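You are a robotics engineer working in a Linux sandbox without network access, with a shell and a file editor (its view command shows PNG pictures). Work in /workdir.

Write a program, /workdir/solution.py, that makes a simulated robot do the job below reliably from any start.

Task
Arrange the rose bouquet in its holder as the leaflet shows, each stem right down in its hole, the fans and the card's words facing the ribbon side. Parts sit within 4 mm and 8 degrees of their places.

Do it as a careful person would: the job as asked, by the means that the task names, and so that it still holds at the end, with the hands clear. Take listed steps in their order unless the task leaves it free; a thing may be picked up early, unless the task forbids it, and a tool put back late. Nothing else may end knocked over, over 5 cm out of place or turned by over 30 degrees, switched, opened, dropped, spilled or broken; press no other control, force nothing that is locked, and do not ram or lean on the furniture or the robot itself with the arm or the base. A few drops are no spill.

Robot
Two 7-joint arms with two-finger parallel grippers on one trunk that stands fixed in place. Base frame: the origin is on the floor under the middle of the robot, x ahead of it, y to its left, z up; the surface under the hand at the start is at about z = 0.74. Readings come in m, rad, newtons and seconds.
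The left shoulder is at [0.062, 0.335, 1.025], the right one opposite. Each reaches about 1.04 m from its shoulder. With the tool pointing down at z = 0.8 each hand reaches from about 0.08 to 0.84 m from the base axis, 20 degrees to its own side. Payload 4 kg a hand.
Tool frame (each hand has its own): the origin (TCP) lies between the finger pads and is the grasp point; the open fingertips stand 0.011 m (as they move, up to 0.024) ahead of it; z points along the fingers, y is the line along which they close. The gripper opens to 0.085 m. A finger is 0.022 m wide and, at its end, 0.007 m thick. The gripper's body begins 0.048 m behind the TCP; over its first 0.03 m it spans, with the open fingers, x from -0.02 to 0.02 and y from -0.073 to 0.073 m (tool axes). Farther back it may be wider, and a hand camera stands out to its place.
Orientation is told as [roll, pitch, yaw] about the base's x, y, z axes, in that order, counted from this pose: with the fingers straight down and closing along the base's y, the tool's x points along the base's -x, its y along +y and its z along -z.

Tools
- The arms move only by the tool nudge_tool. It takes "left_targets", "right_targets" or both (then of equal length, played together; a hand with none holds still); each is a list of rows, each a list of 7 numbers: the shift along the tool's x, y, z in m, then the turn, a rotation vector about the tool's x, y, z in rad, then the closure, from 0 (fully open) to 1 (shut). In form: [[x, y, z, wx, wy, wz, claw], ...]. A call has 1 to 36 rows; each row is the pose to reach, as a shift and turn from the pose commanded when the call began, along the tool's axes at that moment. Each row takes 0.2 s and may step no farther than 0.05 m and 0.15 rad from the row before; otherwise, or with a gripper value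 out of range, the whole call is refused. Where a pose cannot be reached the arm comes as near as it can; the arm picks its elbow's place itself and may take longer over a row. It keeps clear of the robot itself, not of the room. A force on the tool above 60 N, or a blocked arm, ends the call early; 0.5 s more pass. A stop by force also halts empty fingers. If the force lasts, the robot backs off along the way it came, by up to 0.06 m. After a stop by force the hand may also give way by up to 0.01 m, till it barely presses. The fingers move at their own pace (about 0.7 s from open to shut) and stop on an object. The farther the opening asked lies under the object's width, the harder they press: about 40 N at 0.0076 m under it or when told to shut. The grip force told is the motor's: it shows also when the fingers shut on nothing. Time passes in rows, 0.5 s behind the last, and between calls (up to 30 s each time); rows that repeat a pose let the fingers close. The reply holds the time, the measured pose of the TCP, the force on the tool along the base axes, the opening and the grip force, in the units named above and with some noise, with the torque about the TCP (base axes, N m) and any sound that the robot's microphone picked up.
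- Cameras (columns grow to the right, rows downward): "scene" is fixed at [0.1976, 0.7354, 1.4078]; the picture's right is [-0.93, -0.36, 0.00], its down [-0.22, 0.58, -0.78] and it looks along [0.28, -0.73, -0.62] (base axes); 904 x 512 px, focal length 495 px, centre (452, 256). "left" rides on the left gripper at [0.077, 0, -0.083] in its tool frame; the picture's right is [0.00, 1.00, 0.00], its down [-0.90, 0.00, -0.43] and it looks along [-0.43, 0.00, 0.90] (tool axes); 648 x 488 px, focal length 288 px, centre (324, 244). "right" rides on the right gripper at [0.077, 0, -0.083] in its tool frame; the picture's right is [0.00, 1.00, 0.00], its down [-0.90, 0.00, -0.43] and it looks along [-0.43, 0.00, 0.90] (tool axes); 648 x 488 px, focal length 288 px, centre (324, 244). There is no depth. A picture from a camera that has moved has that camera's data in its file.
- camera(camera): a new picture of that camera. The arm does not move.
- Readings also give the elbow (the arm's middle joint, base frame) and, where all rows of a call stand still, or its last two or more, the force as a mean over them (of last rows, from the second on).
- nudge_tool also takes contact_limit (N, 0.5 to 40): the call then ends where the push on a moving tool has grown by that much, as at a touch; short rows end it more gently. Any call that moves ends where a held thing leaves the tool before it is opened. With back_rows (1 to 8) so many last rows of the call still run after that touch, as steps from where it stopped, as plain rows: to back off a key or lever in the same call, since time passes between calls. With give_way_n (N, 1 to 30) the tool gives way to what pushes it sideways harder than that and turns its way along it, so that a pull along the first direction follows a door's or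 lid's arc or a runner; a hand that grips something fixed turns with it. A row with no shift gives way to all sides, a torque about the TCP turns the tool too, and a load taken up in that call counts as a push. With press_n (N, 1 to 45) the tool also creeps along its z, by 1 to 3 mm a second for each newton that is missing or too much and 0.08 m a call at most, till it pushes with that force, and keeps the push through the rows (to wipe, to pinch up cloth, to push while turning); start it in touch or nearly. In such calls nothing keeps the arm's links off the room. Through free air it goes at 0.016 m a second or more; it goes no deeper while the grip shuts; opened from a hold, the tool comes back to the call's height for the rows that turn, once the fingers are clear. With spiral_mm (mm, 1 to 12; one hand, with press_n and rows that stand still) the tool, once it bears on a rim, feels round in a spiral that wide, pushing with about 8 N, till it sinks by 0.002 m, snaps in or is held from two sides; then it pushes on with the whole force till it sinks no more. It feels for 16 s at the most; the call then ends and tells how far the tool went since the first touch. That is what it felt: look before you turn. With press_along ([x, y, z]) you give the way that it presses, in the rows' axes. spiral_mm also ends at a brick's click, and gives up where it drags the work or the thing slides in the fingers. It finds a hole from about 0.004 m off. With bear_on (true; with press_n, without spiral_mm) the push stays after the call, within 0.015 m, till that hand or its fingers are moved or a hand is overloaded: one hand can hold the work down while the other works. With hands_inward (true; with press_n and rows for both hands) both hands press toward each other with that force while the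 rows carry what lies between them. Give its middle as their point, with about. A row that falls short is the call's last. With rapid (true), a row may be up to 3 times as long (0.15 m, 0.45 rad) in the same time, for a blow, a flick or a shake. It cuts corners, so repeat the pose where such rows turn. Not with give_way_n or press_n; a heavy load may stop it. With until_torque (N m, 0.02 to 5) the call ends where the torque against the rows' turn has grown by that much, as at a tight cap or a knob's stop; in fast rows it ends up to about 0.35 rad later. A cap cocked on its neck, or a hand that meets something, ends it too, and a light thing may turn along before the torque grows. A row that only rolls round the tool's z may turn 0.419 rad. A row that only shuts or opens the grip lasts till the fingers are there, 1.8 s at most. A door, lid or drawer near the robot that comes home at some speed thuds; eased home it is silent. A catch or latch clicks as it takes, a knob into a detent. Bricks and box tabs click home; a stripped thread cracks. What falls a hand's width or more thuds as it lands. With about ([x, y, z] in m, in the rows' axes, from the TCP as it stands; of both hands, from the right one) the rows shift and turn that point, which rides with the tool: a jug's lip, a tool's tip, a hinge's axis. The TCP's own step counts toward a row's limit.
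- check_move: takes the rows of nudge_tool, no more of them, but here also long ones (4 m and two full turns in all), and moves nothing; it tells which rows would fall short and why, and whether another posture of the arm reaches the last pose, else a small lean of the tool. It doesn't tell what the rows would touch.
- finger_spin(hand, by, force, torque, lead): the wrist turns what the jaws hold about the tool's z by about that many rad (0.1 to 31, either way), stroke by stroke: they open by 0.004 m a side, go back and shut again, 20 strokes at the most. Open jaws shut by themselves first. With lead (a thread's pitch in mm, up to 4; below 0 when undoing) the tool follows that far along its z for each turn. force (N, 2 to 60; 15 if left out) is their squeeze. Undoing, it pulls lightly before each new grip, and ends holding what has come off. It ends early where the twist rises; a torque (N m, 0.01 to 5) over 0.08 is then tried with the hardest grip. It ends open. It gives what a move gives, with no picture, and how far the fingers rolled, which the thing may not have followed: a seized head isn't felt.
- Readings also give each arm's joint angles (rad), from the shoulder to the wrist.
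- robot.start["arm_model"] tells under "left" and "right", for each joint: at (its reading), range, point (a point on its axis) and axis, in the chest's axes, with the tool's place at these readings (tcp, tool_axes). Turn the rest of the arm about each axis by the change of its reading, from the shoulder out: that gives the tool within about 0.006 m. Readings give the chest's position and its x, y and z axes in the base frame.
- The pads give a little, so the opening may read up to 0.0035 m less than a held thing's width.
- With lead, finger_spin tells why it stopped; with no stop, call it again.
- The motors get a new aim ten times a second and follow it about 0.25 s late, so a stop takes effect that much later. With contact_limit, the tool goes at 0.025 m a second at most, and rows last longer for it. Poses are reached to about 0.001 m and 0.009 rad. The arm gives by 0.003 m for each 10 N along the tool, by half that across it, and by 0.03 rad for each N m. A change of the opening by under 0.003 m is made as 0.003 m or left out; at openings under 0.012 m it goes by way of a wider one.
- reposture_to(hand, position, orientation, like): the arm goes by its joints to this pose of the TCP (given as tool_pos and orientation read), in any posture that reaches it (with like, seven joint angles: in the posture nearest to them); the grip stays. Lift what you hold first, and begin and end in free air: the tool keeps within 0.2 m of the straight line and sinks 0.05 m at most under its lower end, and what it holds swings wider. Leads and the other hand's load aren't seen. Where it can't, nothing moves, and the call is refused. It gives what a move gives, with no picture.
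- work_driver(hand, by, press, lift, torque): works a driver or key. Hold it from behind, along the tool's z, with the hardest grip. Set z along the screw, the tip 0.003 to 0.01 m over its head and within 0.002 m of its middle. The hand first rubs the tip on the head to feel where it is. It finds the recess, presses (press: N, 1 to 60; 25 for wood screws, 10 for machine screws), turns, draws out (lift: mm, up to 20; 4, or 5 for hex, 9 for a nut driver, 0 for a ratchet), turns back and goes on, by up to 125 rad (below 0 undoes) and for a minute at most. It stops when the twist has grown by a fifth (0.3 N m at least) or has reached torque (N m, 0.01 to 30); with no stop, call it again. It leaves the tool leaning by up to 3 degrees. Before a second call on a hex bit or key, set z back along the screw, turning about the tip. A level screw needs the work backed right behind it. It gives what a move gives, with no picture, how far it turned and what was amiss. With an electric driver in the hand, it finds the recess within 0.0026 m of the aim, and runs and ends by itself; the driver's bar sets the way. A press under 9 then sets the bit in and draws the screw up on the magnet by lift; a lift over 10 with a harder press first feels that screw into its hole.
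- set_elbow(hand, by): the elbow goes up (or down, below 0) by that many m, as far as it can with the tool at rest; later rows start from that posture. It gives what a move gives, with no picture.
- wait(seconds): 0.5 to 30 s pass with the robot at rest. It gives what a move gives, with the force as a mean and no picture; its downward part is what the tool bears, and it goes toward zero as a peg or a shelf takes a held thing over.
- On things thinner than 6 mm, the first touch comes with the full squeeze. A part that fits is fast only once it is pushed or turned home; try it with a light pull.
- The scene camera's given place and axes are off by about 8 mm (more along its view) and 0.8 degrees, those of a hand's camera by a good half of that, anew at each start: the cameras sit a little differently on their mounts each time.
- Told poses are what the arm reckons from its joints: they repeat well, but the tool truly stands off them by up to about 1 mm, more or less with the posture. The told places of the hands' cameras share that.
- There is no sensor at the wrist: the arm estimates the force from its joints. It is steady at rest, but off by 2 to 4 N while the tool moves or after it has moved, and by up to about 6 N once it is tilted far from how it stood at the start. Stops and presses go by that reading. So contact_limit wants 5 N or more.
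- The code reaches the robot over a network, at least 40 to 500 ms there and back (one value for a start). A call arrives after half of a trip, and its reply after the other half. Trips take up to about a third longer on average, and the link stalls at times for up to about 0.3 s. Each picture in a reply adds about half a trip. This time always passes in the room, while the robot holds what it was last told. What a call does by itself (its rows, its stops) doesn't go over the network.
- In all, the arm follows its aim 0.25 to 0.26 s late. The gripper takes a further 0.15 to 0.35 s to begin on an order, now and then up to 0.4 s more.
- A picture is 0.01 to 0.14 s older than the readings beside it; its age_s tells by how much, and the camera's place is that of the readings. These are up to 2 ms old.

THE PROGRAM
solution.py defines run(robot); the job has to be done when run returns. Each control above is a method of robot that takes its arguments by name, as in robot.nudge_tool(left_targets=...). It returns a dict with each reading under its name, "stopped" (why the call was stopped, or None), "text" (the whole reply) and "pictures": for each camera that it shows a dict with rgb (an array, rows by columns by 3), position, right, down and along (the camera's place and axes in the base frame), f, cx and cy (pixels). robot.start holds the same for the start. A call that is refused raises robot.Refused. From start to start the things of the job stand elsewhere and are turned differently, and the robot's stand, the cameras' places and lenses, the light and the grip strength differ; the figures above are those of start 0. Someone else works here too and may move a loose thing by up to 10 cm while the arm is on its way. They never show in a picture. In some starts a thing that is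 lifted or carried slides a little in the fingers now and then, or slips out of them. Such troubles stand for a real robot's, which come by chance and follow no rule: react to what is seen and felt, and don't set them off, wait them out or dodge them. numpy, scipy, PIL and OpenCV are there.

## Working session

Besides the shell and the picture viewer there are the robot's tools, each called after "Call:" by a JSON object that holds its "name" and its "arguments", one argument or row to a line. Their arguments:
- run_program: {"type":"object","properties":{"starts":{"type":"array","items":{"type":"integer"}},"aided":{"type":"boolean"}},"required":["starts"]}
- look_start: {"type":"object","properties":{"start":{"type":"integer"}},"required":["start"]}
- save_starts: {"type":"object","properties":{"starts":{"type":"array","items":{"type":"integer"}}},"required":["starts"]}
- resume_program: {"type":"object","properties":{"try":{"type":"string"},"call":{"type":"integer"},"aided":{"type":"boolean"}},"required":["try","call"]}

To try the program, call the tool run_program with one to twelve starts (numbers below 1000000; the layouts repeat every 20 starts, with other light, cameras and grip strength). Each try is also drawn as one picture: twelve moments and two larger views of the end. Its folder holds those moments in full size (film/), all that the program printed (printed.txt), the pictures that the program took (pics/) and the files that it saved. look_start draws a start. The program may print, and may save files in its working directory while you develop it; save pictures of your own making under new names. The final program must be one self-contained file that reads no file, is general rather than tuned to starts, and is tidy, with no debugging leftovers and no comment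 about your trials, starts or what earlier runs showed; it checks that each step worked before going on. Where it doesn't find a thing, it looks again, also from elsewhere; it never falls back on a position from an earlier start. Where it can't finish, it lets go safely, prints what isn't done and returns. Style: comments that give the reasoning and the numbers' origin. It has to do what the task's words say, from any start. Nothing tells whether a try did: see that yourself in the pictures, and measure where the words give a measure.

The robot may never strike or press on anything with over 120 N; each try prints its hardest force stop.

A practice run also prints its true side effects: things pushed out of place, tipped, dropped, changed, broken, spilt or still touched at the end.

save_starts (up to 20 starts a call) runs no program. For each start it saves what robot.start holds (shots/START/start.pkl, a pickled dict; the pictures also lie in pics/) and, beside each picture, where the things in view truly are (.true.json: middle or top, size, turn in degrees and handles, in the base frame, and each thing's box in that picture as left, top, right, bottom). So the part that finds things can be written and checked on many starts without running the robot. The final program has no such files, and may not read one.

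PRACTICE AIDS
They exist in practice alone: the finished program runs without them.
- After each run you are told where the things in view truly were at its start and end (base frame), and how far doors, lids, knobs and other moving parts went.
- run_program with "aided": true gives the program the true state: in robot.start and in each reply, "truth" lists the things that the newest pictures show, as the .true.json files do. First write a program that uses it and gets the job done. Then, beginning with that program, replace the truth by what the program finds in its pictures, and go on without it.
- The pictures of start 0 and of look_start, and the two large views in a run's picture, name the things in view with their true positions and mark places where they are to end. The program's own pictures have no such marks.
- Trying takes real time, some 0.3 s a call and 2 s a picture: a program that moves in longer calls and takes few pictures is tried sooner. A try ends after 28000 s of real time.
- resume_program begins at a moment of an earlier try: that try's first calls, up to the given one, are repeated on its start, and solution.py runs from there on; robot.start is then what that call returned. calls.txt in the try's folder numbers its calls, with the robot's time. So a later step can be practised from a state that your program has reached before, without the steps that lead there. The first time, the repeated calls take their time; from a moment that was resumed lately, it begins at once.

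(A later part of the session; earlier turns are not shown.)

```bash
cd /workdir; cat src/c_arm.py src/d_things.py
```

```text
# ----------------------------------------------------------------------------------------------
# The robot: its shape, its kinematics and its moves
# ----------------------------------------------------------------------------------------------

FULL_OPENING = 0.0853
TOOL_AT_REST = np.diag([-1.0, 1.0, -1.0])          # the tool's axes at roll = pitch = yaw = 0
CAMERA_PLACE = np.array([0.077, 0.0, -0.083])      # in the tool frame, as the manual gives it
ROW_SHIFT, ROW_TURN, MOST_ROWS = 0.048, 0.145, 36  # just under what nudge_tool allows
TOUCH = 6.0                                        # N: the force reading wanders by up to 4 N in a move


class Setback(Exception):
    """A step did not work; the job looks again and has another go."""


class Surprise(Setback):
    """Things are not as they were thought to be, and the whole table has to be looked at anew."""


def fingertip(opening):
    """How far the fingertips stand ahead of the TCP: they swing forward as they close."""
    return np.interp(opening, [0.017, 0.051, 0.068, FULL_OPENING], [0.0245, 0.021, 0.017, 0.011])


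def finger_solids(opening):
    """Both fingers in the tool frame: a thin end, the thicker rest of the pad, and the knuckle."""
    tip, inner = fingertip(opening), opening / 2
    return [Solid.box((-wide, wide), (side * inner, side * (inner + thick)), (tip - back, tip - front))
            for side in (-1, 1)
            for wide, thick, front, back in ((0.011, 0.007, 0, 0.007), (0.011, 0.013, 0.007, 0.039),
                                             (0.018, 0.034, 0.039, 0.065))]


# The rest of the hand in the tool frame, measured in pictures that the other hand took of it.
HAND_SOLIDS = [
    Solid.box((-0.020, 0.020), (-0.074, 0.074), (-0.085, -0.046)),    # palm and finger links
    Solid.rod(0.040, -0.15, -0.075),                                   # motor housing
    Solid.box((-0.057, -0.03), (-0.018, 0.018), (-0.120, -0.081)),    # connector
    Solid.box((0.03, 0.100), (-0.022, 0.022), (-0.118, -0.080)),      # camera on its bracket
    Solid.box((0.03, 0.082), (-0.046, 0.046), (-0.168, -0.138)),      # module on the wrist
    Solid.rod(0.048, -0.33, -0.15),                                    # wrist
]
HAND_SKINS = [solid.skin(0.02 if solid.half[2] > 0.05 else 0.013) for solid in HAND_SOLIDS]
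LINK_RADIUS = 0.055
AMPLE_ROOM = 0.025                       # covers the corners that the arm cuts between rows
HIGH_POSTURE = [0.1, 0, 1.4, 0, 1.5]     # joints 2 to 6 with the hand drawn back, high over the table
JOINT_LEVERS = np.array([0.7, 0.7, 0.5, 0.6, 0.4, 0.4, 0.12])   # how far the hand moves per rad, at most


def finger_skins(opening):
    return [solid.skin(0.005 if solid.half[0] < 0.015 else 0.01) for solid in finger_solids(opening)]


class Arm:
    """One arm. `readings` is shared by both arms and always holds the newest reply."""

    def __init__(self, robot, side, readings):
        self.robot, self.side, self.readings = robot, side, readings
        model = robot.start["arm_model"][side]
        chest = pose(robot.start["chest position"], np.transpose(robot.start["chest axes"]))
        self.model_angles = np.array(model["at"])
        self.lowest, self.highest = np.transpose(model["range"])
        self.joint_points = carry(chest, model["point"])
        self.joint_axes = unit(model["axis"] @ chest[:3, :3].T)
        self.model_tool = chest @ pose(model["tcp"], frame(model["tool_axes"][2], model["tool_axes"][0]))
        self.shoulder = self.joint_points[1]
        self.opening = self.width          # the opening that is asked of the fingers
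        self.mount = np.eye(4)             # how the camera truly sits, against what is told
        self.cast = np.zeros(2, np.float32)   # and its colour cast
        self.load = None                   # the thing in the fingers
        self.grip = None                   # the way it was gripped
        self.hold = None                   # and its pose in the tool frame

    # ---- readings

    def read(self, name):
        return np.array(self.readings[f"{self.side}_{name}"], float)

    @property
    def tool(self):
        axes = Rotation.from_euler("xyz", self.read("orientation")).as_matrix() @ TOOL_AT_REST
        return pose(self.read("tool_pos"), axes)

    @property
    def angles(self):
        return self.read("joint angles")

    @property
    def width(self):
        return float(self.read("gripper_width"))

    # ---- kinematics

    def forward(self, angles):
        """Tool poses, joint points and joint axes for rows of joint angles."""
        angles = np.atleast_2d(angles)
        turns = turn((angles - self.model_angles)[..., None] * self.joint_axes)
        axes, shift = np.tile(np.eye(3), (len(angles), 1, 1)), np.zeros((len(angles), 3))
        points, directions = np.empty((2, len(angles), 7, 3))
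        for i in range(7):
            points[:, i], directions[:, i] = axes @ self.joint_points[i] + shift, axes @ self.joint_axes[i]
            axes = axes @ turns[:, i]
            shift = points[:, i] - axes @ self.joint_points[i]
        return pose(shift, axes) @ self.model_tool, points, directions

    def converge(self, goals, seeds, steps=24):
        """Joint angles near the seeds that reach the goals, and whether they do.

        The spare joint keeps the elbow up and the joints off their stops. The last joint is left
        free and wrapped afterwards, since it can be wound either way round.
        """
        angles = np.array(np.broadcast_to(seeds, (len(goals), 7)))
        low, high = self.lowest + 0.1, self.highest - 0.1
        for step in range(steps + 1):
            tools, points, directions = self.forward(angles)
            twist = turn_vector(goals[:, :3, :3] @ tools[:, :3, :3].transpose(0, 2, 1))
            error = np.hstack([goals[:, :3, 3] - tools[:, :3, 3], 0.3 * twist])
            if step == steps:
                break
            swing = np.cross(directions, tools[:, None, :3, 3] - points)
            rates = np.concatenate([swing, 0.3 * directions], 2)
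            ease = 0.5 * (np.maximum(low + 0.3 - angles, 0) - np.maximum(angles - high + 0.3, 0))
            ease[:, 2], ease[:, 6] = -0.3 * angles[:, 2], 0
            ease *= step < steps - 6
            rest = error - np.einsum("nji,nj->ni", rates, ease)
            normal = rates.transpose(0, 2, 1) @ rates + 1e-4 * np.eye(6)
            change = (rates @ np.linalg.solve(normal, rest[..., None]))[..., 0] + ease
            angles += change * np.minimum(1, 0.5 / (np.abs(change).max(1, keepdims=True) + 1e-9))
            angles[:, :6] = np.clip(angles[:, :6], low[:6], high[:6])
        angles[:, 6] = (angles[:, 6] + np.pi) % (2 * np.pi) - np.pi
        # An elbow that is all but straight leaves no reach in hand for corrections.
        sound = (np.abs(angles[:, [2, 4, 6]]) < [0.8, 2.1, 2.8]).all(1) & (angles[:, 3] > 0.4)
        return angles, sound & (length(error) < 0.001)

    def solve(self, goals):
        """The handiest elbow-up posture for each tool pose, and whether there is one."""
        wrists = np.array([[0, 1.3], [1.3, 1.3], [-1.3, 1.3], [0, -0.8]])
        seeds = np.tile([0, 0.6, 0, 1.4, 0, 0, 0], (len(goals), len(wrists), 1))
        seeds[..., 4:6] = wrists
        way = carry(goals, -0.31 * Z) - self.shoulder
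        seeds[..., 0] = np.sign(self.joint_axes[0, 2]) * np.arctan2(way[:, 1], way[:, 0])[:, None]
        angles, reached = self.converge(np.repeat(goals, len(wrists), 0), seeds.reshape(-1, 7))
        angles, reached = angles.reshape(seeds.shape), reached.reshape(seeds.shape[:2])
        best = np.argmin(np.abs(angles[..., 4]) + 1.5 * (angles[..., 5] < 0) + 100 * ~reached, 1)
        rows = np.arange(len(goals))
        return angles[rows, best], reached[rows, best]

    def link_points(self, angles):
        """Points along the middle of the upper arm's outer half and of the forearm."""
        points = self.forward(angles)[1]
        shares = np.linspace(0, 1, 7)[:, None]
        return np.concatenate([points[:, i, None] + shares * (points[:, k, None] - points[:, i, None])
                               for i, k in ((2, 3), (3, 5))], 1)

    def skin(self):
        """Points on the hand and on what it holds, in the tool frame."""
        load = [solid.skin(0.01) for solid in self.load.solids(self.hold)] if self.load else []
        return np.vstack(HAND_SKINS + finger_skins(self.width) + load)

    def room(self, angles, solids):
        """The clearance between the solids and the arm with its load, for rows of joint angles."""
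        hand = clearance(carry(self.forward(angles)[0], self.skin()), solids)
        return np.minimum(hand, clearance(self.link_points(angles), solids, 0.05 + LINK_RADIUS) - LINK_RADIUS)

    def raised(self, angles):
        """This posture and some above it: with the tool lifted straight, or with the arm leaned back."""
        tool = self.forward(angles)[0][0]
        ways = unit([Z, Z - tool[:3, 2], Z + 0.7 * unit(self.shoulder + 0.42 * X - tool[:3, 3])])
        lifted, reached = self.converge(shifted(tool, np.vstack([size * ways for size in (0.06, 0.13, 0.22)])), angles, 12)
        leaned = [angles + size * np.array([0, -1, 0, share, 0, 1 - share, 0]) for size, share in ((0.25, 0), (0.5, 0.5), (0.8, 0.6))]
        return np.vstack([angles, lifted[reached], np.clip(leaned, self.lowest + 0.1, self.highest - 0.1)])

    def escape(self, angles, solids):
        """Postures that lead from this one out of a tight spot, each a step toward more room and rather up than down."""
        way, steps = [angles], 0.012 * sphere(30)
        while len(way) < 14 and self.room(way[-1][None], solids)[0] < AMPLE_ROOM:
            onward, reached = self.converge(shifted(self.forward(way[-1])[0], steps), way[-1], 5)
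            if not reached.any():
                break
            way.append(onward[reached][np.argmax(self.room(onward[reached], solids) + 0.15 * steps[reached, 2])])
        return np.array(way)

    def route(self, goal, solids):
        """Postures that lead to the goal clear of the solids, or None.

        The way may go by a raised posture at either end, and by high ones in between, where the wrist
        is free to turn. It keeps ample room where it can, and less toward an end that has less.
        """
        way_out, way_in = self.escape(self.angles, solids), self.escape(goal, solids)[::-1]
        ends = np.array([way_out[-1], way_in[0]])
        end_points, end_rooms = self.forward(ends)[0][:, :3, 3], self.room(ends, solids) - 0.003
        middles = [], [np.r_[ends[:, 0].mean(), HIGH_POSTURE, ends[:, 6].mean()]], [np.r_[0, HIGH_POSTURE[:3], end[4:]] for end in ends]

        @functools.cache
        def leg(first, last):
            way = np.linspace(first, last, int(np.abs(np.subtract(last, first) * JOINT_LEVERS).max() / 0.02) + 2)[1:]
            needs = (end_rooms + 0.2 * length(self.forward(way)[0][:, None, :3, 3] - end_points)).min(1)
            margin = AMPLE_ROOM
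            for k in range(min(4, len(way))):
                if margin > 0.006:
                    rooms = self.room(way[k::4], solids)
                    margin = rooms[rooms < needs[k::4]].min(initial=margin)
            return way, margin

        options = [np.array([ends[0], first, *middle, last, ends[1]])
                   for first, middle, last in itertools.product(self.raised(ends[0]), middles, self.raised(ends[1]))]
        best, best_margin = None, 0.006
        for corners in sorted(options, key=lambda corners: length(np.diff(corners, axis=0) * JOINT_LEVERS).sum()):
            legs = list(itertools.pairwise(map(tuple, corners)))
            if all(leg(*pair)[1] > best_margin + 0.002 for pair in [legs[0], legs[-1]] + legs[1:-1]):
                best = np.vstack([way_out] + [leg(*pair)[0] for pair in legs] + [way_in])
                best_margin = min(leg(*pair)[1] for pair in legs)
                if best_margin > 0.02:
                    break
        return best

    def solids(self):
        """The arm as it stands, for the other arm to keep clear of."""
        tool, points = self.tool, self.forward(self.angles)[1][0]
        parts = [solid.at(tool) for solid in HAND_SOLIDS + finger_solids(self.width)]
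        parts += [Solid.rod(LINK_RADIUS, points[i], points[k]) for i, k in ((1, 3), (3, 5))]
        parts += [Solid(pose(points[i]), [LINK_RADIUS] * 3, True) for i in (3, 5)]
        return parts + (self.load.solids(tool @ self.hold) if self.load else [])

    # ---- moves

    def call(self, name, **arguments):
        """Makes a call, keeps its readings and returns why it was stopped, if it was."""
        try:
            self.readings.update(getattr(self.robot, name)(**arguments))
        except self.robot.Refused as refusal:
            raise Setback(f"the {self.side} arm refused a move: {refusal}") from refusal
        return self.readings["stopped"]

    def rows(self, tools):
        steps = inverse(self.tool) @ tools
        claw = np.full(len(steps), np.clip(1 - self.opening / FULL_OPENING, 0, 1))
        return np.column_stack([steps[:, :3, 3], turn_vector(steps[:, :3, :3]), claw]).tolist()

    def nudge(self, tools, **options):
        return self.call("nudge_tool", **{f"{self.side}_targets": self.rows(tools)}, **options)

    def glide(self, goal, stride=ROW_SHIFT, **options):
        """Moves the tool straight to a pose near by. Returns why it was stopped, if it was."""
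        step = inverse(self.tool) @ goal
        count = max(length(step[:3, 3]) / stride, length(turn_vector(step[:3, :3])) / ROW_TURN)
        count = int(min(count + 1, MOST_ROWS - 1))
        return self.nudge(between(self.tool, goal, np.minimum(np.arange(1, count + 2) / count, 1)), **options)

    def set_opening(self, opening):
        """Foam that gives under the fingers may end the call early, as if it had left them."""
        self.opening = opening
        if self.nudge(np.array([self.tool] * 3)):
            self.nudge(np.array([self.tool] * 3))

    def holds_something(self):
        """Empty fingers shut to nothing. The reading is noisy by 0.5 mm, and the card only 2 mm thick."""
        for _ in range(3):
            if self.width > 0.0012:
                return True
            self.call("wait", seconds=0.5)
        return False

    def follow(self, postures):
        """Takes the tool along the way that the joints would take it through these postures."""
        tools = self.forward(postures)[0]
        steps = inverse(tools[:-1]) @ tools[1:]
        turns = length(turn_vector(steps[:, :3, :3]))
        effort = np.cumsum(np.r_[0, np.maximum(length(steps[:, :3, 3]) / ROW_SHIFT, turns / ROW_TURN) + 1e-9])
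        marks = np.linspace(0, effort[-1], int(effort[-1] * 1.1) + 2)[1:]
        way = np.column_stack([np.interp(marks, effort, column) for column in postures.T])
        while len(way):
            tools = self.forward(way[:MOST_ROWS - 1])[0]
            # Rows are rotation vectors from the call's first pose. Far from it they step wider
< truncated lines 277-371 >
...der."""
    release: np.ndarray    # its pose when the fingers open
    rest: np.ndarray       # and when it has settled
    cost: float


@dataclass(eq=False)
class Mark:
    """Points of a thing that have a colour; with a weight below zero, points that don't have it."""
    colour: str
    weight: float
    points: np.ndarray
    flat: bool = False     # they lie on a sheet across the thing's y


@dataclass(eq=False)
class Kind:
    """A sort of thing, in its own frame."""
    name: str
    solids: list           # the room that it takes
    marks: list            # its looks
    colours: set           # all the colours that it may show
    middle: np.ndarray     # the point that a fit turns it about
    grips: list = ()
    turns: tuple = (0,)    # the turns about its z that leave it the same
    size: float = 0.0      # its length along z
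    bare: float = 0.0      # how much of that is bare stem
    beds: list = ()
    sure: float = 0.35     # the score that tells it from what only looks like it


@dataclass(eq=False)
class Thing:
    kind: Kind
    place: np.ndarray
    score: float = 1.0     # how well the last pictures of it agreed, from -1 to 1
    standing: bool = False  # whether its stem is in a hole
    laid: int = 0          # how often the robot has laid it down

    @property
    def middle(self):
        return carry(self.place, self.kind.middle)

    @property
    def certain(self):
        return self.score > self.kind.sure

    @property
    def axis(self):
        return self.place[:3, 2]

    def solids(self, place=None):
        return [solid.at(self.place if place is None else place) for solid in self.kind.solids]


# Whatever has a stem has its origin at the stem's tip and its z along the stem. The card and the
# fans face along their -y.
ALL_ROUND = tuple(np.arange(24) * 15 * DEG)
STEM = 0.0047


def flower_beds(size, thickness, lying):
    """For a flower that lies with its axis so many degrees off the upright. The wrist comes at it best
    if its head points 70 degrees beside the shoulder. Where the hand is in the way, one end is set
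    down and the other falls."""
    def on_table(tilt):
        axes = turn(tilt * DEG * Y)
        lowest = min(-STEM / 2, 0.8 * size * axes[2, 2] - thickness / 2 * axes[0, 2], size * axes[2, 2] - thickness / 3)
        return pose([-size / 2, 0, -lowest], axes)

    return [Bed(spun(aside * DEG) @ on_table(lying + off), spun(aside * DEG) @ on_table(lying), abs(abs(aside) - 70) / 60 + abs(off) / 15)
            for aside in both_ways(20, 45, 70, 95) for off in (0, -20, -45, 20)]


def rose(colour):
    head = np.vstack([sleeve(radius, s, s, 1, 9) @ turn(100 * s * Z) for s, radius in
                      ((0.080, 0.011), (0.086, 0.0155), (0.093, 0.0175), (0.100, 0.018), (0.106, 0.0145), (0.094, 0.007))])
    return Kind(f"{colour} rose",
                [Solid.rod(0.0025, 0, 0.047), Solid.rod(0.015, 0.047, 0.076), Solid.rod(0.0205, 0.076, 0.108)],
                [Mark(colour, 1, head), Mark("green", 1, sleeve(0, 0.003, 0.05, 3)), Mark("green", 0.5, sleeve(0.006, 0.054, 0.070, 2)),
                 Mark("green", 0.3, sleeve(0, 0.002, 0.009, 1, 3)), Mark("green", -0.3, sleeve(0, -0.010, -0.003, 1, 3))],
                {colour, "green", "sage"}, 0.094 * Z, turns=ALL_ROUND, size=0.108, bare=0.045,
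                beds=flower_beds(0.108, 0.041, 80),
                grips=grips(0.094, 0.041, both_ways(0, 15, 30, 40, 50, 60), (0.014, 0.009, 0.004), True)
                + grips(0.094, 0.041, both_ways(75, 90, 110, 130), (0.012, 0.007), False)
                + grips(0.030, STEM, both_ways(90, 103), (0.006, 0.004), False, cost=0.5)
                + grips(0.022, STEM, both_ways(60, 77, 120, 135, 150), (0.005, 0.001), False, cost=0.5))


RED, PINK, WHITE = ROSES = rose("red"), rose("pink"), rose("white")

EUCALYPTUS = Kind("eucalyptus sprig", [Solid.rod(0.0025, 0, 0.064), Solid.rod(0.015, 0.064, 0.158)],
                  [Mark("green", 1, sleeve(0, 0.04, 0.153, 6)), Mark("green", 0.5, sleeve(0, 0.003, 0.04, 2)),
                   Mark("sage", 1, sleeve(0.005, 0.066, 0.154, 8)), Mark("green", -0.3, sleeve(0.011, 0.005, 0.055, 3)),
                   Mark("green", -0.2, np.outer([-0.010, -0.007, -0.004, 0.163, 0.166, 0.169], Z))],
                  {"green", "sage"}, 0.110 * Z, turns=ALL_ROUND, size=0.158, bare=0.064,
                  beds=flower_beds(0.158, 0.030, 92),
                  # Its round leaves slip out of the pads unless these reach well past its axis.
                  grips=grips(0.136, 0.029, both_ways(0, 15, 30, 40, 50, 60), (0.011,), True)
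                  + [grip for height in (0.085, 0.11, 0.13) for grip in grips(height, 0.029, both_ways(65, 90, 115), (0.012, 0.008), False)]
                  + [grip for height in (0.02, 0.038) for grip in grips(height, STEM, both_ways(65, 90, 115), (0.006, 0.003), False, cost=0.3)])

# The card and the fans can't be laid down flat. As a last resort they are let go with their tips on the table.
ON_TIP = [Bed(spun(aside), spun(aside), 0) for aside in np.arange(4) * np.pi / 2]

CARD_PLATE = [[x, 0, z] for x, z in ((-0.025, 0.123), (0.025, 0.123), (0.025, 0.157), (-0.025, 0.157))]
CARD = Kind("card", [Solid.rod(0.0025, 0, 0.12), Solid.box((-0.028, 0.028), (-0.002, 0.002), (0.12, 0.16))],
            [Mark("white", 1, outline(CARD_PLATE, 0.005), True), Mark("gold", 0.5, sleeve(0, 0.025, 0.115, 3))],
            {"white", "gold", "pink", "crimson"}, 0.14 * Z, size=0.160, bare=0.12, beds=ON_TIP,
            grips=grips(0.147, 0.002, both_ways(0, 15, 30, 45, 60), (0.011,), True, (0, np.pi)) + stick_grips(0.05))


def fan_points(radii, angles):
    """Points on the fan's leaf, which spreads from 43 mm up its stick."""
    radii, angles = (grid.ravel() for grid in np.meshgrid(radii, np.multiply(angles, DEG)))
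    return np.column_stack([radii * np.sin(angles), 0 * radii, 0.043 + radii * np.cos(angles)])


FAN = Kind("fan", [Solid.rod(0.0025, 0, 0.05)] + [Solid.box((-half, half), (-0.004, 0.004), z) for half, z in
                                                  ((0.018, (0.043, 0.085)), (0.038, (0.085, 0.13)), (0.060, (0.13, 0.19)))],
           [Mark("crimson", 1, fan_points(np.linspace(0.015, 0.13, 8), [-20, -10, 0, 10, 20]), True),
            Mark("gold", 0.7, fan_points([0.143], np.linspace(-22, 22, 15)), True)],
           {"crimson", "gold", "red", "pink"}, 0.13 * Z, size=0.190, bare=0.043, sure=0.6, beds=ON_TIP,
           grips=grips(0.176, 0.004, both_ways(0, 15, 30, 45), (0.011,), True, (0, np.pi)) + stick_grips(0.039))
SHEETS = CARD, FAN


def strip(name, height):
    """A foam strip: its origin is in the middle of its top, its x along it.

    To set it in, the fingers take only its top 14 mm, since the strip in the next bay is no more than
    20 mm lower. One that has toppled is taken by another face and stood on its end, where the
    fingers can get at its top.
    """
    middle, half = -height / 2 * Z, np.array([0.104, 0.022, height / 2])
    section = lattice(0, [-0.02, 0.02], [-0.002, 0.002 - height])
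    edges = [np.linspace(-0.102 * X, 0.102 * X, 18) + corner for corner in section]
    edges += [outline(section[[0, 1, 3, 2]], 0.012) + end * X for end in (-0.102, 0.102)]
    found = []
    for quarter, slant, along in itertools.product(range(4), both_ways(0, 15, 30, 45, 60), both_ways(0, 0.02, 0.04, 0.06, 0.085)):
        if slant * along > 0 if abs(slant) >= 45 else quarter == 0:     # a hand that slants far leans outward
            face = pose(middle + along * X, turn(quarter * np.pi / 2 * X))
            depths = np.array([0.022] if quarter else [0.014, 0.011])
            reaches = (depths - 0.011 * np.sin(abs(slant) * DEG)) / np.cos(slant * DEG)
            for grip in grips(half[2 - quarter % 2], 2 * half[1 + quarter % 2], [slant], reaches, quarter == 0):
                cost = 15 * abs(along) if grip.final else 2 + 15 * abs(abs(along) - 0.06)
                found.append(replace(grip, place=face @ grip.place, cost=grip.cost + cost))
    upright = [(spun(yaw * DEG) @ pose(height * Z), 0) for yaw in range(0, 180, 30)]
    on_end = [(spun(aside * DEG) @ pose(0.104 * Z - middle[2] * X, turn(90 * DEG * Y)), 1.5) for aside in both_ways(0, 35, 70, 105)]
    return Kind(name, [Solid(pose(middle), half)], [Mark("green", 1, np.vstack(edges))], {"green", "sage"}, 0 * Z,
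                turns=(0, np.pi), size=height, sure=0.6, grips=found,
                beds=[Bed(place, place, cost) for place, cost in upright + on_end])


LOW, MEDIUM, TALL = STRIPS = strip("low strip", 0.044), strip("medium strip", 0.064), strip("tall strip", 0.084)
STRIP_HOLES = {LOW: [-0.052, 0, 0.052], MEDIUM: [-0.078, -0.026, 0.026, 0.078], TALL: [-0.090, -0.046, 0, 0.046, 0.090]}

# The holder's origin is on the table under its middle; the ribbon is on its -y side. Its sides
# slope up from the low front to the high back, behind which the fans' sockets stand.
HOLDER_FLOOR = 0.006
BAYS = {LOW: -0.057, MEDIUM: -0.008, TALL: 0.041}
STRIP_DEPTHS = {LOW: 0.037, MEDIUM: 0.050, TALL: 0.064}      # how far the rim rises beside each bay
SOCKETS = np.array([[-0.066, 0.075, 0.070], [0.066, 0.075, 0.070]])


def holder_rim(out, down=0.0):
    """Points this far outside the inner edge of the holder's gold rim."""
    x, front, back = 0.1045 + out, -0.0792 - out, 0.0632 + out
    return outline([[-x, front, 0.0305], [x, front, 0.0305], [x, back, 0.0685], [-x, back, 0.0685]], 0.012) - down * Z


HOLDER = Kind("holder",
              [Solid.box((-0.1085, 0.1085), y, (0, top)) for y, top in (((-0.088, -0.079), 0.032), ((0.063, 0.068), 0.070))]
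              + [Solid.box((side * 0.1045, side * 0.1085), y, (0, top)) for side in (-1, 1) for y, top in
                 (((-0.080, -0.033), 0.043), ((-0.033, 0.016), 0.056), ((0.016, 0.064), 0.069))]
              + [Solid.rod(0.008, socket * [1, 1, 0.3], socket) for socket in SOCKETS]
              + [Solid.box((-0.1085, 0.1085), (-0.08, 0.064), (0, HOLDER_FLOOR))],
              [Mark("crimson", 1, holder_rim(-0.0014)), Mark("crimson", -1, holder_rim(0.0014)), Mark("gold", 0.4, holder_rim(0.0018)),
               Mark("crimson", 0.4, holder_rim(-0.003, 0.012)), Mark("crimson", -0.3, holder_rim(0.008, -0.003)),
               Mark("gold", 0.1, np.vstack([sleeve(0.0055, 0, 0, 1) + socket for socket in SOCKETS]))],
              {"crimson", "gold", "red", "pink", "white"}, 0.04 * Z)

# The rack's origin is on the table under its middle; its four rails run along its y. The stems
# go through the rails and stand on the board.
RAIL_X = np.array([-0.11625, -0.03875, 0.03875, 0.11625])
RACK_HOLES = lattice(RAIL_X, [-0.078, 0, 0.078], BOARD - TABLE)
RACK = Kind("rack", [Solid.box((x - 0.012, x + 0.012), (-0.09, 0.09), (0, 0.030)) for x in RAIL_X]
            + [Solid.box((-0.145, 0.145), (-0.112, 0.112), (0, BOARD - TABLE))],
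            [Mark("pine", 1, lattice(np.add.outer(RAIL_X, [-0.009, 0.009]).ravel(), np.linspace(-0.087, 0.087, 9), 0.030)),
             Mark("pine", -1, lattice(np.linspace(-0.0775, 0.0775, 3), np.linspace(-0.1, 0.1, 7), 0.008)),
             Mark("pine", 0.3, lattice(RAIL_X, [-0.086, 0.086], 0.030)), Mark("pine", -0.3, lattice(RAIL_X, [-0.098, 0.098], 0.030))], set(), 0 * Z)

# The block that a fan stands in at first, in that fan's frame.
FAN_STAND = Solid.box((-0.016, 0.016), (-0.016, 0.016), (-0.008, 0.029))

# The leaflet's origin is in the middle of its lower edge; it leans back along its x by 30 degrees.
LEAFLET_FACE = pose(axes=turn(30 * DEG * Y))
LEAFLET = Kind("leaflet", [Solid.box((0, 0.004), (-0.212, 0.212), (0, 0.307)).at(LEAFLET_FACE),
                           Solid.box((0, 0.197), (-0.212, 0.212), (0, 0.004))],
               [Mark("wood", sign, carry(LEAFLET_FACE, points)) for sign, gap in ((-1, -0.004), (1, 0.005)) for points in
                (lattice(0, np.linspace(-0.2, 0.2, 20), 0) - gap * np.array([0.5, 0, 0.9]),
                 lattice(0, [-0.21 - gap, 0.21 + gap], np.linspace(0.005, 0.15, 10)))],
               {"white", "green", "sage", "red", "pink", "crimson", "gold"}, 0 * Z)
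# Its lowest row of panels, against which parts may lean, is blank but for two pictures.
LEAFLET_PRINT = [Solid.box((0, 0.001), y, z).at(LEAFLET_FACE) for y, z in
                 (((-0.212, 0.212), (0.098, 0.307)), ((0.066, 0.139), (0.012, 0.092)), ((-0.149, -0.053), (0.012, 0.084)))]

# The table's origin is its near right corner. Walls stand behind it and on its right; from a hand's
# height up they are taken as 30 mm nearer, for the sake of the arm's bulging joints.
TABLE_DEPTH, TABLE_WIDTH = 0.825, 1.55
WALLS = [wall for nearer, up in ((0, -0.2), (0.03, 0.11)) for wall in
         (Solid.box((TABLE_DEPTH - nearer, 1.5), (-1, 2), (up, 2)), Solid.box((-1, 1.5), (-1, 0.01 + nearer), (up, 2)))]
TABLE_TOP = Kind("table", [Solid.box((0, TABLE_DEPTH), (0, TABLE_WIDTH), (-0.2, 0))] + WALLS,
                 [Mark("wood", np.sign(inside), points) for inside in (0.008, -0.008) for points in
                  (lattice(inside, np.linspace(0.05, 1.2, 20), 0), lattice(np.linspace(0.05, 0.6, 20), inside, 0))],
                 set(), 0.6 * Y)


# ----------------------------------------------------------------------------------------------
# The leaflet's arrangement
# ----------------------------------------------------------------------------------------------

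@dataclass(eq=False)
class Slot:
    """The place of one part in the holder."""
    step: int
    name: str
    kind: Kind
    mouth: np.ndarray      # in the holder's frame: a hole's mouth, or the middle of a strip's top
    depth: float = 0.0     # of the hole
    foam: "Slot" = None    # the slot of the strip that the hole is in
    part: Thing = None
    in_rack: bool = False  # a hole of the rack, in the rack's frame, for a part that is in the way


FOAM_DEPTH, SOCKET_DEPTH, RACK_DEPTH = 0.036, 0.030, 0.022      # as felt with a stem


def arrangement():
    """The slots in the leaflet's order. Within its step for the back row the roses come first: the
    hand could not reach down to them beside the taller sprigs."""
    tops = {kind: np.array([0, BAYS[kind], HOLDER_FLOOR + kind.size]) for kind in STRIPS}
    slots = [Slot(step, kind.name, kind, tops[kind]) for step, kind in enumerate(STRIPS)]
    rows = {LOW: ("front", [(3, PINK), (3, WHITE), (3, PINK)]),
            MEDIUM: ("middle", [(4, RED), (4, WHITE), (4, WHITE), (4, RED)]),
            TALL: ("back", [(6, EUCALYPTUS), (5, RED), (7, CARD), (5, RED), (6, EUCALYPTUS)])}
    for foam, (row, parts) in rows.items():
        for number, (x, (step, kind)) in enumerate(zip(STRIP_HOLES[foam], parts), 1):
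            slots.append(Slot(step, f"{kind.name} in hole {number} of the {row} row", kind, tops[foam] + x * X,
                              FOAM_DEPTH, slots[STRIPS.index(foam)]))
    slots += [Slot(8, f"fan in socket {number}", FAN, socket, SOCKET_DEPTH) for number, socket in enumerate(SOCKETS, 1)]
    return sorted(slots, key=lambda slot: slot.step)
```

```bash
cd /workdir; sed -n 270,297p src/c_arm.py; sed -n 1,78p src/d_things.py
```

```text
        turns = length(turn_vector(steps[:, :3, :3]))
        effort = np.cumsum(np.r_[0, np.maximum(length(steps[:, :3, 3]) / ROW_SHIFT, turns / ROW_TURN) + 1e-9])
        marks = np.linspace(0, effort[-1], int(effort[-1] * 1.1) + 2)[1:]
        way = np.column_stack([np.interp(marks, effort, column) for column in postures.T])
        while len(way):
            tools = self.forward(way[:MOST_ROWS - 1])[0]
            # Rows are rotation vectors from the call's first pose. Far from it they step wider
            # than the tool turns, and a new call has to begin.
            rows = np.vstack([np.zeros(7), self.rows(tools)])
            fits = (length(np.diff(rows[:, 3:6], axis=0)) < 0.149) & (length(rows[1:, 3:6]) < 2.6)
            count = max(1, int(np.argmin(np.r_[fits, False])))
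            check = self.robot.check_move(**{f"{self.side}_targets": self.rows(tools[:count])})
            if check.get(f"{self.side} hand would fall short"):
                stopped = self.reposture(way[count - 1])
            else:
                stopped = self.nudge(tools[list(range(count)) + [count - 1] * (count == len(way))])
                # In rows the arm picks its own elbow; plans hold only for the posture they chose.
                if not stopped and np.abs(self.angles - way[count - 1]).max() > 0.6:
                    stopped = self.reposture(way[count - 1])
            if stopped:
                raise Surprise(f"the {self.side} arm was stopped on its way: {stopped}")
            way = way[count:]

    def reposture(self, angles):
        goal = self.forward(angles)[0][0]
        orientation = Rotation.from_matrix(goal[:3, :3] @ TOOL_AT_REST).as_euler("xyz")
        return self.call("reposture_to", hand=self.side, position=goal[:3, 3].tolist(),
                         orientation=orientation.tolist(), like=np.asarray(angles).tolist())


# ----------------------------------------------------------------------------------------------
# The things of the job. Their sizes were measured in close pictures from the hands' cameras.
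# ----------------------------------------------------------------------------------------------

TABLE, BOARD = 0.740, 0.748          # the table's top, and that of the boards that the parts come on


def lattice(x, y, z):
    return np.stack(np.meshgrid(x, y, z, indexing="ij"), -1).reshape(-1, 3)


def sleeve(radius, low, high, rings, around=6):
    """Points that wind round the z axis."""
    angles = np.arange(rings * around) * (2 * np.pi / around + 0.1)
    return np.column_stack([radius * np.cos(angles), radius * np.sin(angles), np.linspace(low, high, len(angles))])


def outline(corners, spacing):
    """Points along the closed line through these corners."""
    corners = np.asarray(corners, float)
    return np.vstack([np.linspace(a, b, int(length(b - a) / spacing) + 1, endpoint=False)
                      for a, b in zip(corners, np.roll(corners, -1, 0))])


@dataclass(eq=False)
class Grip:
    """A way to hold a part."""
    place: np.ndarray      # the tool's pose in the part's frame
    width: float           # the part's width there
    cost: float
    final: bool            # whether the part can be set into the holder with it

    @property
    def opening(self):
        """5 mm to spare on each side covers the error of a close look."""
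        return np.clip(self.width + 0.010, 0.016, FULL_OPENING)

    @property
    def release(self):
        """Fingers that let go are centred on the part and need less room."""
        return np.clip(self.width + 0.006, 0.013, FULL_OPENING)


def grips(height, width, slants, reaches, final, flips=(0,), cost=0.0):
    """Grips across the part's y at a point of its z. The tool comes from above, slanted about that y
    by so many degrees, and the fingertips reach so far past the point; the first reach is the best."""
    found = []
    for slant, (rank, reach), flip in itertools.product(slants, enumerate(reaches), flips):
        axes = turn(flip * Z) @ turn(slant * DEG * Y) @ TOOL_AT_REST
        place = pose(height * Z + axes[:, 2] * (reach - fingertip(width)), axes)
        found.append(Grip(place, width, cost + 0.4 * rank + final * abs(slant) / 50, final))
    return found


def stick_grips(height):
    """For the card or a fan that lies flat. The hand slants toward its top, and a corner of each pad
    goes down to the table beside the stick, at this height."""
    found = []
    for slant in both_ways(50, 60, 68):
        rise, run = np.sin(abs(slant) * DEG), np.cos(slant * DEG)
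        reach = (STEM / 2 - 0.011 * run) / rise
        found += grips(height + reach * run - 0.011 * rise, STEM, [slant], [reach], False, (np.pi / 2, -np.pi / 2))
    return found


def both_ways(*slants):
    return sorted({sign * slant for slant in slants for sign in (-1, 1)})


@dataclass(eq=False)
class Bed:
    """A way to put a part down on a spot of the table whose x points at the shoulder."""
    release: np.ndarray    # its pose when the fingers open
    rest: np.ndarray       # and when it has settled
    cost: float
```

```bash
cd /workdir; cat src/f_scene.py src/g_cell.py
```

```text
# ----------------------------------------------------------------------------------------------
# What is known to be where
# ----------------------------------------------------------------------------------------------

SHOULDERS = Solid.box((-0.3, 0.14), (-0.42, 0.42), (0.5, 1.1))
# Until the table has been seen, all of it is taken as occupied up to the height of the fans, and
# its far side up to that of the leaflet; beyond that come the walls.
UNSEEN = [Solid.box((0.15, 1.5), (-1.5, 1.5), (0.5, TABLE)), Solid.box((0.2, 1.1), (-0.7, 0.7), (TABLE, 0.97)),
          Solid.box((0.7, 1.1), (-0.7, 0.7), (TABLE, 1.02)), Solid.box((1.02, 1.5), (-1.5, 1.5), (0.5, 2.5)),
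          Solid.box((-0.5, 1.5), (-1.5, -0.63), (0.5, 2.5))]


class Scene:
    def __init__(self):
        self.table = self.leaflet = self.rack = self.holder = None
        self.slots = arrangement()
        self.loose = []        # the parts that are neither in their slots nor in a hand
        self.stands = []

    def parts(self):
        return self.loose + [slot.part for slot in self.slots if slot.part]

    def open_slots(self):
        return [slot for slot in self.slots if not slot.part]

    def open_holes(self):
        return [slot for slot in self.open_slots() if slot.depth and (not slot.foam or slot.foam.part)]

    def solids(self, *without):
        if not self.holder:
            return [SHOULDERS] + UNSEEN
        things = [self.table, self.leaflet, self.rack, self.holder] + self.parts()
        return [SHOULDERS] + self.stands + [solid for thing in things if thing not in without for solid in thing.solids()]

    def base(self, slot):
        return self.rack if slot.in_rack else self.holder

    def missing(self):
        """How many parts of each kind are neither in their slots nor surely known to lie somewhere."""
        return (collections.Counter(slot.kind for slot in self.open_slots())
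                - collections.Counter(part.kind for part in self.loose if part.certain))

    def goal(self, slot):
        """The pose of the slot's part when it is right down."""
        return self.base(slot).place @ pose(slot.mouth - slot.depth * Z)

    def heads(self, without=None):
        return [part.middle for part in self.loose if part.kind in ROSES and part.certain and part is not without]

    def find_furniture(self, views):
        """Finds the table, the leaflet, the rack and the holder, or follows them if they are known."""
        survey = Survey(views)
        table = self.table or survey.find_table()
        survey.confine(table)
        leaflet = survey.find_leaflet()
        if self.holder:
            self.leaflet = leaflet if leaflet.score > 0.3 else self.leaflet
            survey.explain_leaflet(self.leaflet)
            self.follow(survey, self.rack)
            self.follow(survey, self.holder)
            return
        survey.explain_leaflet(leaflet)
        rack, holder = survey.find_rack(), survey.find_holder()
        for kind, thing in zip((TABLE_TOP, LEAFLET, RACK, HOLDER), (table, leaflet, rack, holder)):
            if not thing or thing.score < 0.2:
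                raise Setback(f"the {kind.name} is not to be seen")
        self.table, self.leaflet, self.rack, self.holder = table, leaflet, rack, holder

    def survey(self, views):
        survey = Survey(views, firm=self.solids(*[part for part in self.parts() if part.kind not in STRIPS]))
        survey.confine(self.table)
        survey.explain_leaflet(self.leaflet)
        return survey

    # ---- the holder and the rack

    def put(self, base, place):
        """Takes note that the holder or the rack stands here, with all that stands in it."""
        floor = base.solids()[-1]
        for part in self.parts():
            if part.standing and floor.distance(np.r_[part.place[:2, 3], TABLE]) < 0.015:
                part.place = place @ inverse(base.place) @ part.place
        base.place = place

    def looks(self, base):
        """The holder is taken as one thing with the strips that are in it."""
        strips = [slot for slot in self.slots if slot.part and slot.kind in STRIPS and base is self.holder]
        edges = lattice(np.linspace(-0.1, 0.1, 9), [-0.019, 0.019], 0)
        return replace(base.kind, marks=base.kind.marks + [Mark("green", 0.5, slot.mouth + edges) for slot in strips])

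    def follow(self, survey, base):
        """Looks whether the holder or the rack fits the pictures much better somewhere else, and returns whether it does."""
        looks, place = self.looks(base), base.place
        steps, yaw = np.arange(-0.12, 0.125, 0.012), np.arctan2(place[1, 0], place[0, 0])
        here = survey.refine(looks, place, [0.002, 0.002, 0], [0, 0, 0.01])
        if here.score > 0.25 and length(here.middle - base.middle) < 0.005:
            return False
        found = survey.find_level(looks, place[:3, 3] + lattice(steps, steps, 0), yaw + np.arange(-42, 43, 6) * DEG, 4)
        corners = lattice([-0.1, 0.1], [-0.07, 0.07], 0)
        moved = found.score > max(0.25, survey.agreement(looks.marks, place) + 0.15) and \
            length(carry(found.place, corners) - carry(place, corners)).max() > 0.005
        if moved:
            self.put(base, found.place)
        return moved

    def parking(self, part):
        """The holes of the rack that have nothing near them, as slots for this part."""
        kind, others = part.kind, [solid for other in self.loose for solid in other.solids()]
        rooms = clearance(carry(self.rack.place, RACK_HOLES)[:, None] + np.outer([0.03, 0.06, 0.1], Z), others)
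        return [Slot(0, f"{kind.name} in the rack", kind, hole + RACK_DEPTH * Z, RACK_DEPTH, in_rack=True) for hole in RACK_HOLES[rooms > 0.03]]

    def measure_holes(self, survey):
        """Sets the holder by its sockets, and each open hole by its dark dot. Returns the slots that were seen."""
        self.put(self.holder, survey.refine(self.looks(self.holder), self.holder.place, [0.002, 0.002, 0], [0, 0, 0.01]).place)
        dots, found = [dark_dots(view) for view in survey.views], {}
        for slot in self.open_holes():
            mouth = carry(self.holder.place, slot.mouth)
            spots = [view.on_level(pixels, mouth[2]) for view, pixels in zip(survey.views, dots) if len(pixels)]
            spots = np.reshape([some[np.argmin(length(some - mouth))] for some in spots], (-1, 3))
            spots = spots[length(spots - mouth) < 0.006]
            if len(spots):
                agreeing = length(spots - np.median(spots, 0)) < 0.0015
                if agreeing.any():
                    found[slot] = spots[agreeing].mean(0)
        sockets = [spot for slot, spot in found.items() if slot.kind is FAN]
        if len(sockets) == 2:
            axes = frame(Z, sockets[1] - sockets[0])
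            self.put(self.holder, pose(np.mean(sockets, 0) - axes @ SOCKETS.mean(0), axes))
        for slot, spot in found.items():
            slot.mouth = carry(inverse(self.holder.place), spot)
        return list(found)

    def fills(self, part, slot):
        """Whether the part is in this slot, by the task's measures. A flower may lean by the play in its hole."""
        off = inverse(self.goal(slot)) @ part.place
        facing = (off @ spun(np.array(part.kind.turns)))[:, 0, 0].max()
        return (part.kind is slot.kind and (part.standing or not slot.depth) and length(off[:3, 3]) < 0.004
                and off[2, 2] > np.cos(12 * DEG) and (facing > np.cos(8 * DEG) or part.kind not in SHEETS + STRIPS))

    def check_slot(self, survey, slot, seen):
        """Whether the slot's part is to be seen in its place, or None if it is hidden."""
        part = slot.part
        if part.kind in STRIPS:
            holes = [other for other in self.slots if other.foam is slot]
            return any(hole.part for hole in holes) or sum(hole in seen for hole in holes) >= 2
        own = survey.of(part, self.solids(part))
        if not own.views:
            return None
        fit = own.refit(part)
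        if fit.score < 0.1 or part.kind is CARD and own.words_in_front(fit.place) < -0.01:
            return False
        part.place = fit.place
        return True

    # ---- the loose parts

    def still_there(self, part, view):
        """Whether a picture from close by shows anything but bare wood where the part is thought to be.
        Its colour can't be asked for: the hand's shadow may turn it black."""
        return Survey([view]).rate(part.kind.marks[:1], 1, part.place[None])[0] > -0.45

    def take_stock(self, survey, wanted):
        """Fits the wanted ones of the loose parts anew, and seeks all that are missing or in doubt.
        Each part that is settled is taken out of the evidence for the next."""
        holes = survey.holes() if any(slot.kind in STRIPS for slot in self.open_slots()) else None
        survey.explain(self.holder.solids()[:-1 if self.slots[2].part else None], HOLDER.colours)
        for part in self.parts():
            if part.certain and part not in wanted:
                survey.explain(part.solids(), part.kind.colours, 1)
        for part in sorted(wanted, key=lambda part: (not part.standing, part.kind in ROSES, -part.score)):
            own = survey.of(part, self.solids(part))
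            if len(own.views) > 1 and part.kind in STRIPS:
                part.score = 0
            elif len(own.views) > 1:
                fit = own.refit(part, self.heads(part))
                part.place, part.score = fit.place if fit.certain else part.place, fit.score
            if part.certain:
                survey.explain(part.solids(), part.kind.colours, 0)
        if self.missing():
            self.seek(survey, self.missing(), holes)
        for part in self.loose:
            if part.kind is CARD and survey.words_in_front(part.place) < 0:
                part.place = part.place @ spun(np.pi)
        for slot in self.open_slots():
            slot.part = next((part for part in self.loose if part.certain and self.fills(part, slot)), None)
            self.loose = [part for part in self.loose if part is not slot.part]

    def seek(self, survey, missing, foam_holes):
        """The large things come first, since they could pass for the small ones and not the other way round."""
        holes = np.vstack([carry(self.rack.place, RACK_HOLES)] + [self.goal(slot)[:3, 3] for slot in self.open_holes()])

        def take(part, faint=False):
            """Lists a find in place of the nearest doubted part of its kind. A faint one is listed as in doubt."""
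            own = part and survey.of(part, [])
            if not part or len(own.views) < 2:
                return False
            part.score = own.verdict(part.kind, part.kind.marks, part.place)
            old = min((old for old in self.loose if old.kind is part.kind and not old.certain),
                      key=lambda old: length(old.middle - part.middle), default=None)
            if part.certain or faint and not old and part.score > part.kind.sure / 2:
                part.laid = old.laid if old else 0
                self.loose = [other for other in self.loose if other is not old] + [part]
                missing[part.kind] -= 1
                survey.explain(part.solids(), part.kind.colours, 2 if part.standing or part.kind in SHEETS else 0)
                survey.firm += part.solids() if part.kind in STRIPS else []
                if part.kind is FAN and part.standing:
                    self.stands.append(FAN_STAND.at(part.place))
            return part.certain

        for kind in STRIPS[::-1]:
            if missing[kind] > 0:
                known = [solid for part in self.parts() if part.kind in STRIPS and part.certain for solid in part.solids()]
                take(survey.find_upright_strip(kind, foam_holes[clearance(foam_holes[:, None], known) > 0.006]))
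        for kind in STRIPS[::-1]:
            if missing[kind] > 0:
                take(survey.find_toppled_strip(kind, [part.place for part in self.loose if part.kind is kind]))
        for kind in [FAN] * missing[FAN] + [CARD] * missing[CARD]:
            upright = survey.find_fan() if kind is FAN else survey.find_card(holes)
            # One that lies is sought only when the roses are known, some of which could pass for it.
            plain = upright and upright.score > 0.75 or any(missing[other] > 0 for other in ROSES)
            take(upright if plain else survey.best_of([upright, survey.find_fallen(kind)]))
        draft = survey.draft()
        heads = [head for kind in ROSES if missing[kind] > 0 for head in draft.find_heads(kind, missing[kind], holes)]
        middles = np.reshape(self.heads() + [head.middle for head in heads], (-1, 3))
        for rose in heads:
            if rose.standing:
                take(rose)
        for rose in survey.find_stems([head for head in heads if not head.standing], middles):
            take(rose, faint=True)
        for _ in range(missing[EUCALYPTUS]):
            take(survey.find_sprig(holes, middles))


# ----------------------------------------------------------------------------------------------
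# Moving about and looking
# ----------------------------------------------------------------------------------------------

# A target is put 11 degrees beside the tool's z: in the middle of what the fingers leave free.
SIGHT = np.array([-np.sin(11 * DEG), 0, np.cos(11 * DEG)])


class Cell:
    """Both arms, and how they get about among the things on the table."""

    def __init__(self, robot):
        self.robot, self.scene = robot, Scene()
        readings = dict(robot.start)
        self.left, self.right = Arm(robot, "left", readings), Arm(robot, "right", readings)

    def other(self, arm):
        return self.right if arm is self.left else self.left

    def resting_posture(self, arm):
        """Drawn back and swung to the arm's own side, high over the table."""
        swing = np.sign(arm.shoulder[1] * arm.joint_axes[0, 2]) * 0.35
        return np.r_[swing, HIGH_POSTURE, np.clip(arm.angles[6], -2, 2)]

    def unfold(self):
        """Brings both arms from whatever posture they start in to the elbow-up one."""
        for arm in (self.right, self.left):
            arm.glide(shifted(arm.tool, Z * max(0, 1.12 - arm.tool[2, 3])))
            arm.reposture(self.resting_posture(arm))

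    def reach(self, arm, goal, make_way=True):
        """Takes the arm to a posture, if there is a way; the other arm makes way if it has to."""
        other = self.other(arm)
        way = None
        if arm.room(goal[None], other.solids())[0] > 0.03 or not make_way:
            way = arm.route(goal, self.scene.solids() + other.solids())
        if way is None and make_way and self.rest(other):
            way = arm.route(goal, self.scene.solids() + other.solids())
        if way is not None:
            arm.follow(way)
        return way is not None

    def travel(self, arm, goal, make_way=True):
        if not self.reach(arm, goal, make_way):
            arm.glide(shifted(arm.tool, Z * np.clip(1.1 - arm.tool[2, 3], 0, 0.04)), 0.005, contact_limit=TOUCH)
            raise Setback(f"no clear way for the {arm.side} arm")

    def rest(self, arm):
        posture = self.resting_posture(arm)
        return np.abs(posture - arm.angles).max() < 0.3 or self.reach(arm, posture, make_way=False)

    def begin(self, arm, visit):
        """Takes the arm to where a visit begins. Visits are planned with the other arm out of the way."""
        self.rest(self.other(arm))
        self.travel(arm, visit.posture)

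    def snap(self, arm):
        picture = self.robot.camera(camera=arm.side)["pictures"][arm.side]
        own = [solid.at(arm.tool) for solid in finger_solids(arm.width) + HAND_SOLIDS[:1]]
        own += arm.load.solids(arm.tool @ arm.hold) if arm.load else []
        return View(picture, arm, own + self.other(arm).solids())

    def viewpoint(self, arm, target, azimuth, slope, distance, solids):
        """A posture that looks at the target from about this side, slope and distance, or None.

        The picture is best upright, with the fingers beyond the target; where the arm can't do
        that, it is rolled, and then the viewpoint is shifted.
        """
        shifts = itertools.product((0, 0.2, -0.2, 0.4), (1, 0.85, 1.2, 1.4), (0, 0.3, -0.3), np.arange(-3, 5) * np.pi / 4)
        costs, tools = [], []
        for steeper, farther, aside, roll in shifts:
            outward = heading(azimuth + aside, min(slope + steeper, 1.55))
            axes = frame(-outward, -Z) @ turn(roll * Z) @ frame(SIGHT, X).T
            tools.append(pose(target + outward * distance * farther - axes @ CAMERA_PLACE, axes))
            costs.append(4 * abs(steeper) + 3 * abs(farther - 1) + 2 * abs(aside) + 0.35 * abs(roll))
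        for batch in np.array_split(np.argsort(costs), 12):
            postures, reached = arm.solve(np.array(tools)[batch])
            if reached.any():
                postures, cost = postures[reached], np.array(costs)[batch][reached]
                cost += 0.15 * np.abs(postures - arm.angles).max(1) + 100 * (arm.room(postures, solids) < 0.025)
                if cost.min() < 100:
                    return postures[np.argmin(cost)]
        return None

    def round_about(self, arm, target, slope, distance, count):
        """Sights from all sides of the target, turned so that the least is in their way."""
        solids = [solid for solid in self.scene.solids() if solid.distance(target) > 0.01]
        facing = np.arctan2(*(arm.shoulder - target)[1::-1])
        rings = [facing + (share + np.arange(count)) * 2 * np.pi / count for share in (0, 0.5, 0.25, 0.75)]
        azimuths = min(rings, key=lambda ring: sum(any(solid.hides(target + distance * heading(azimuth, slope), target)
                                                       for solid in solids) for azimuth in ring))
        return [(target, azimuth, slope, distance) for azimuth in azimuths]

    def look(self, arm, sights):
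        """Pictures from these (target, azimuth, slope, distance), in the order that winds the wrist least."""
        postures = [self.viewpoint(arm, *sight, self.scene.solids()) for sight in sights]
        postures = sorted((p for p in postures if p is not None), key=lambda p: p[6])
        if postures and abs(postures[-1][6] - arm.angles[6]) < abs(postures[0][6] - arm.angles[6]):
            postures.reverse()
        views = [self.snap(arm) for posture in postures if self.reach(arm, posture)]
        if len(views) < 2:
            raise Setback(f"the {arm.side} camera can't get a look")
        return views


def overview(middle, phase=0.0):
    """Sights that cover half the table. The slanting ones tell heights; the steep ones see between
    the things, and they aim apart, without which the camera's mount could not be told from them."""
    ring = [(middle, phase + n * np.pi / 3, 57 * DEG, 0.42) for n in range(6)]
    offsets = [[0.08, 0.13, 0], [-0.08, -0.13, 0], [0.1, -0.1, 0], [-0.1, 0.1, 0]]
    return ring + [(middle + offset, phase + azimuth * DEG, 80 * DEG, 0.38) for offset, azimuth in zip(offsets, (90, 270, 180, 0))]
```

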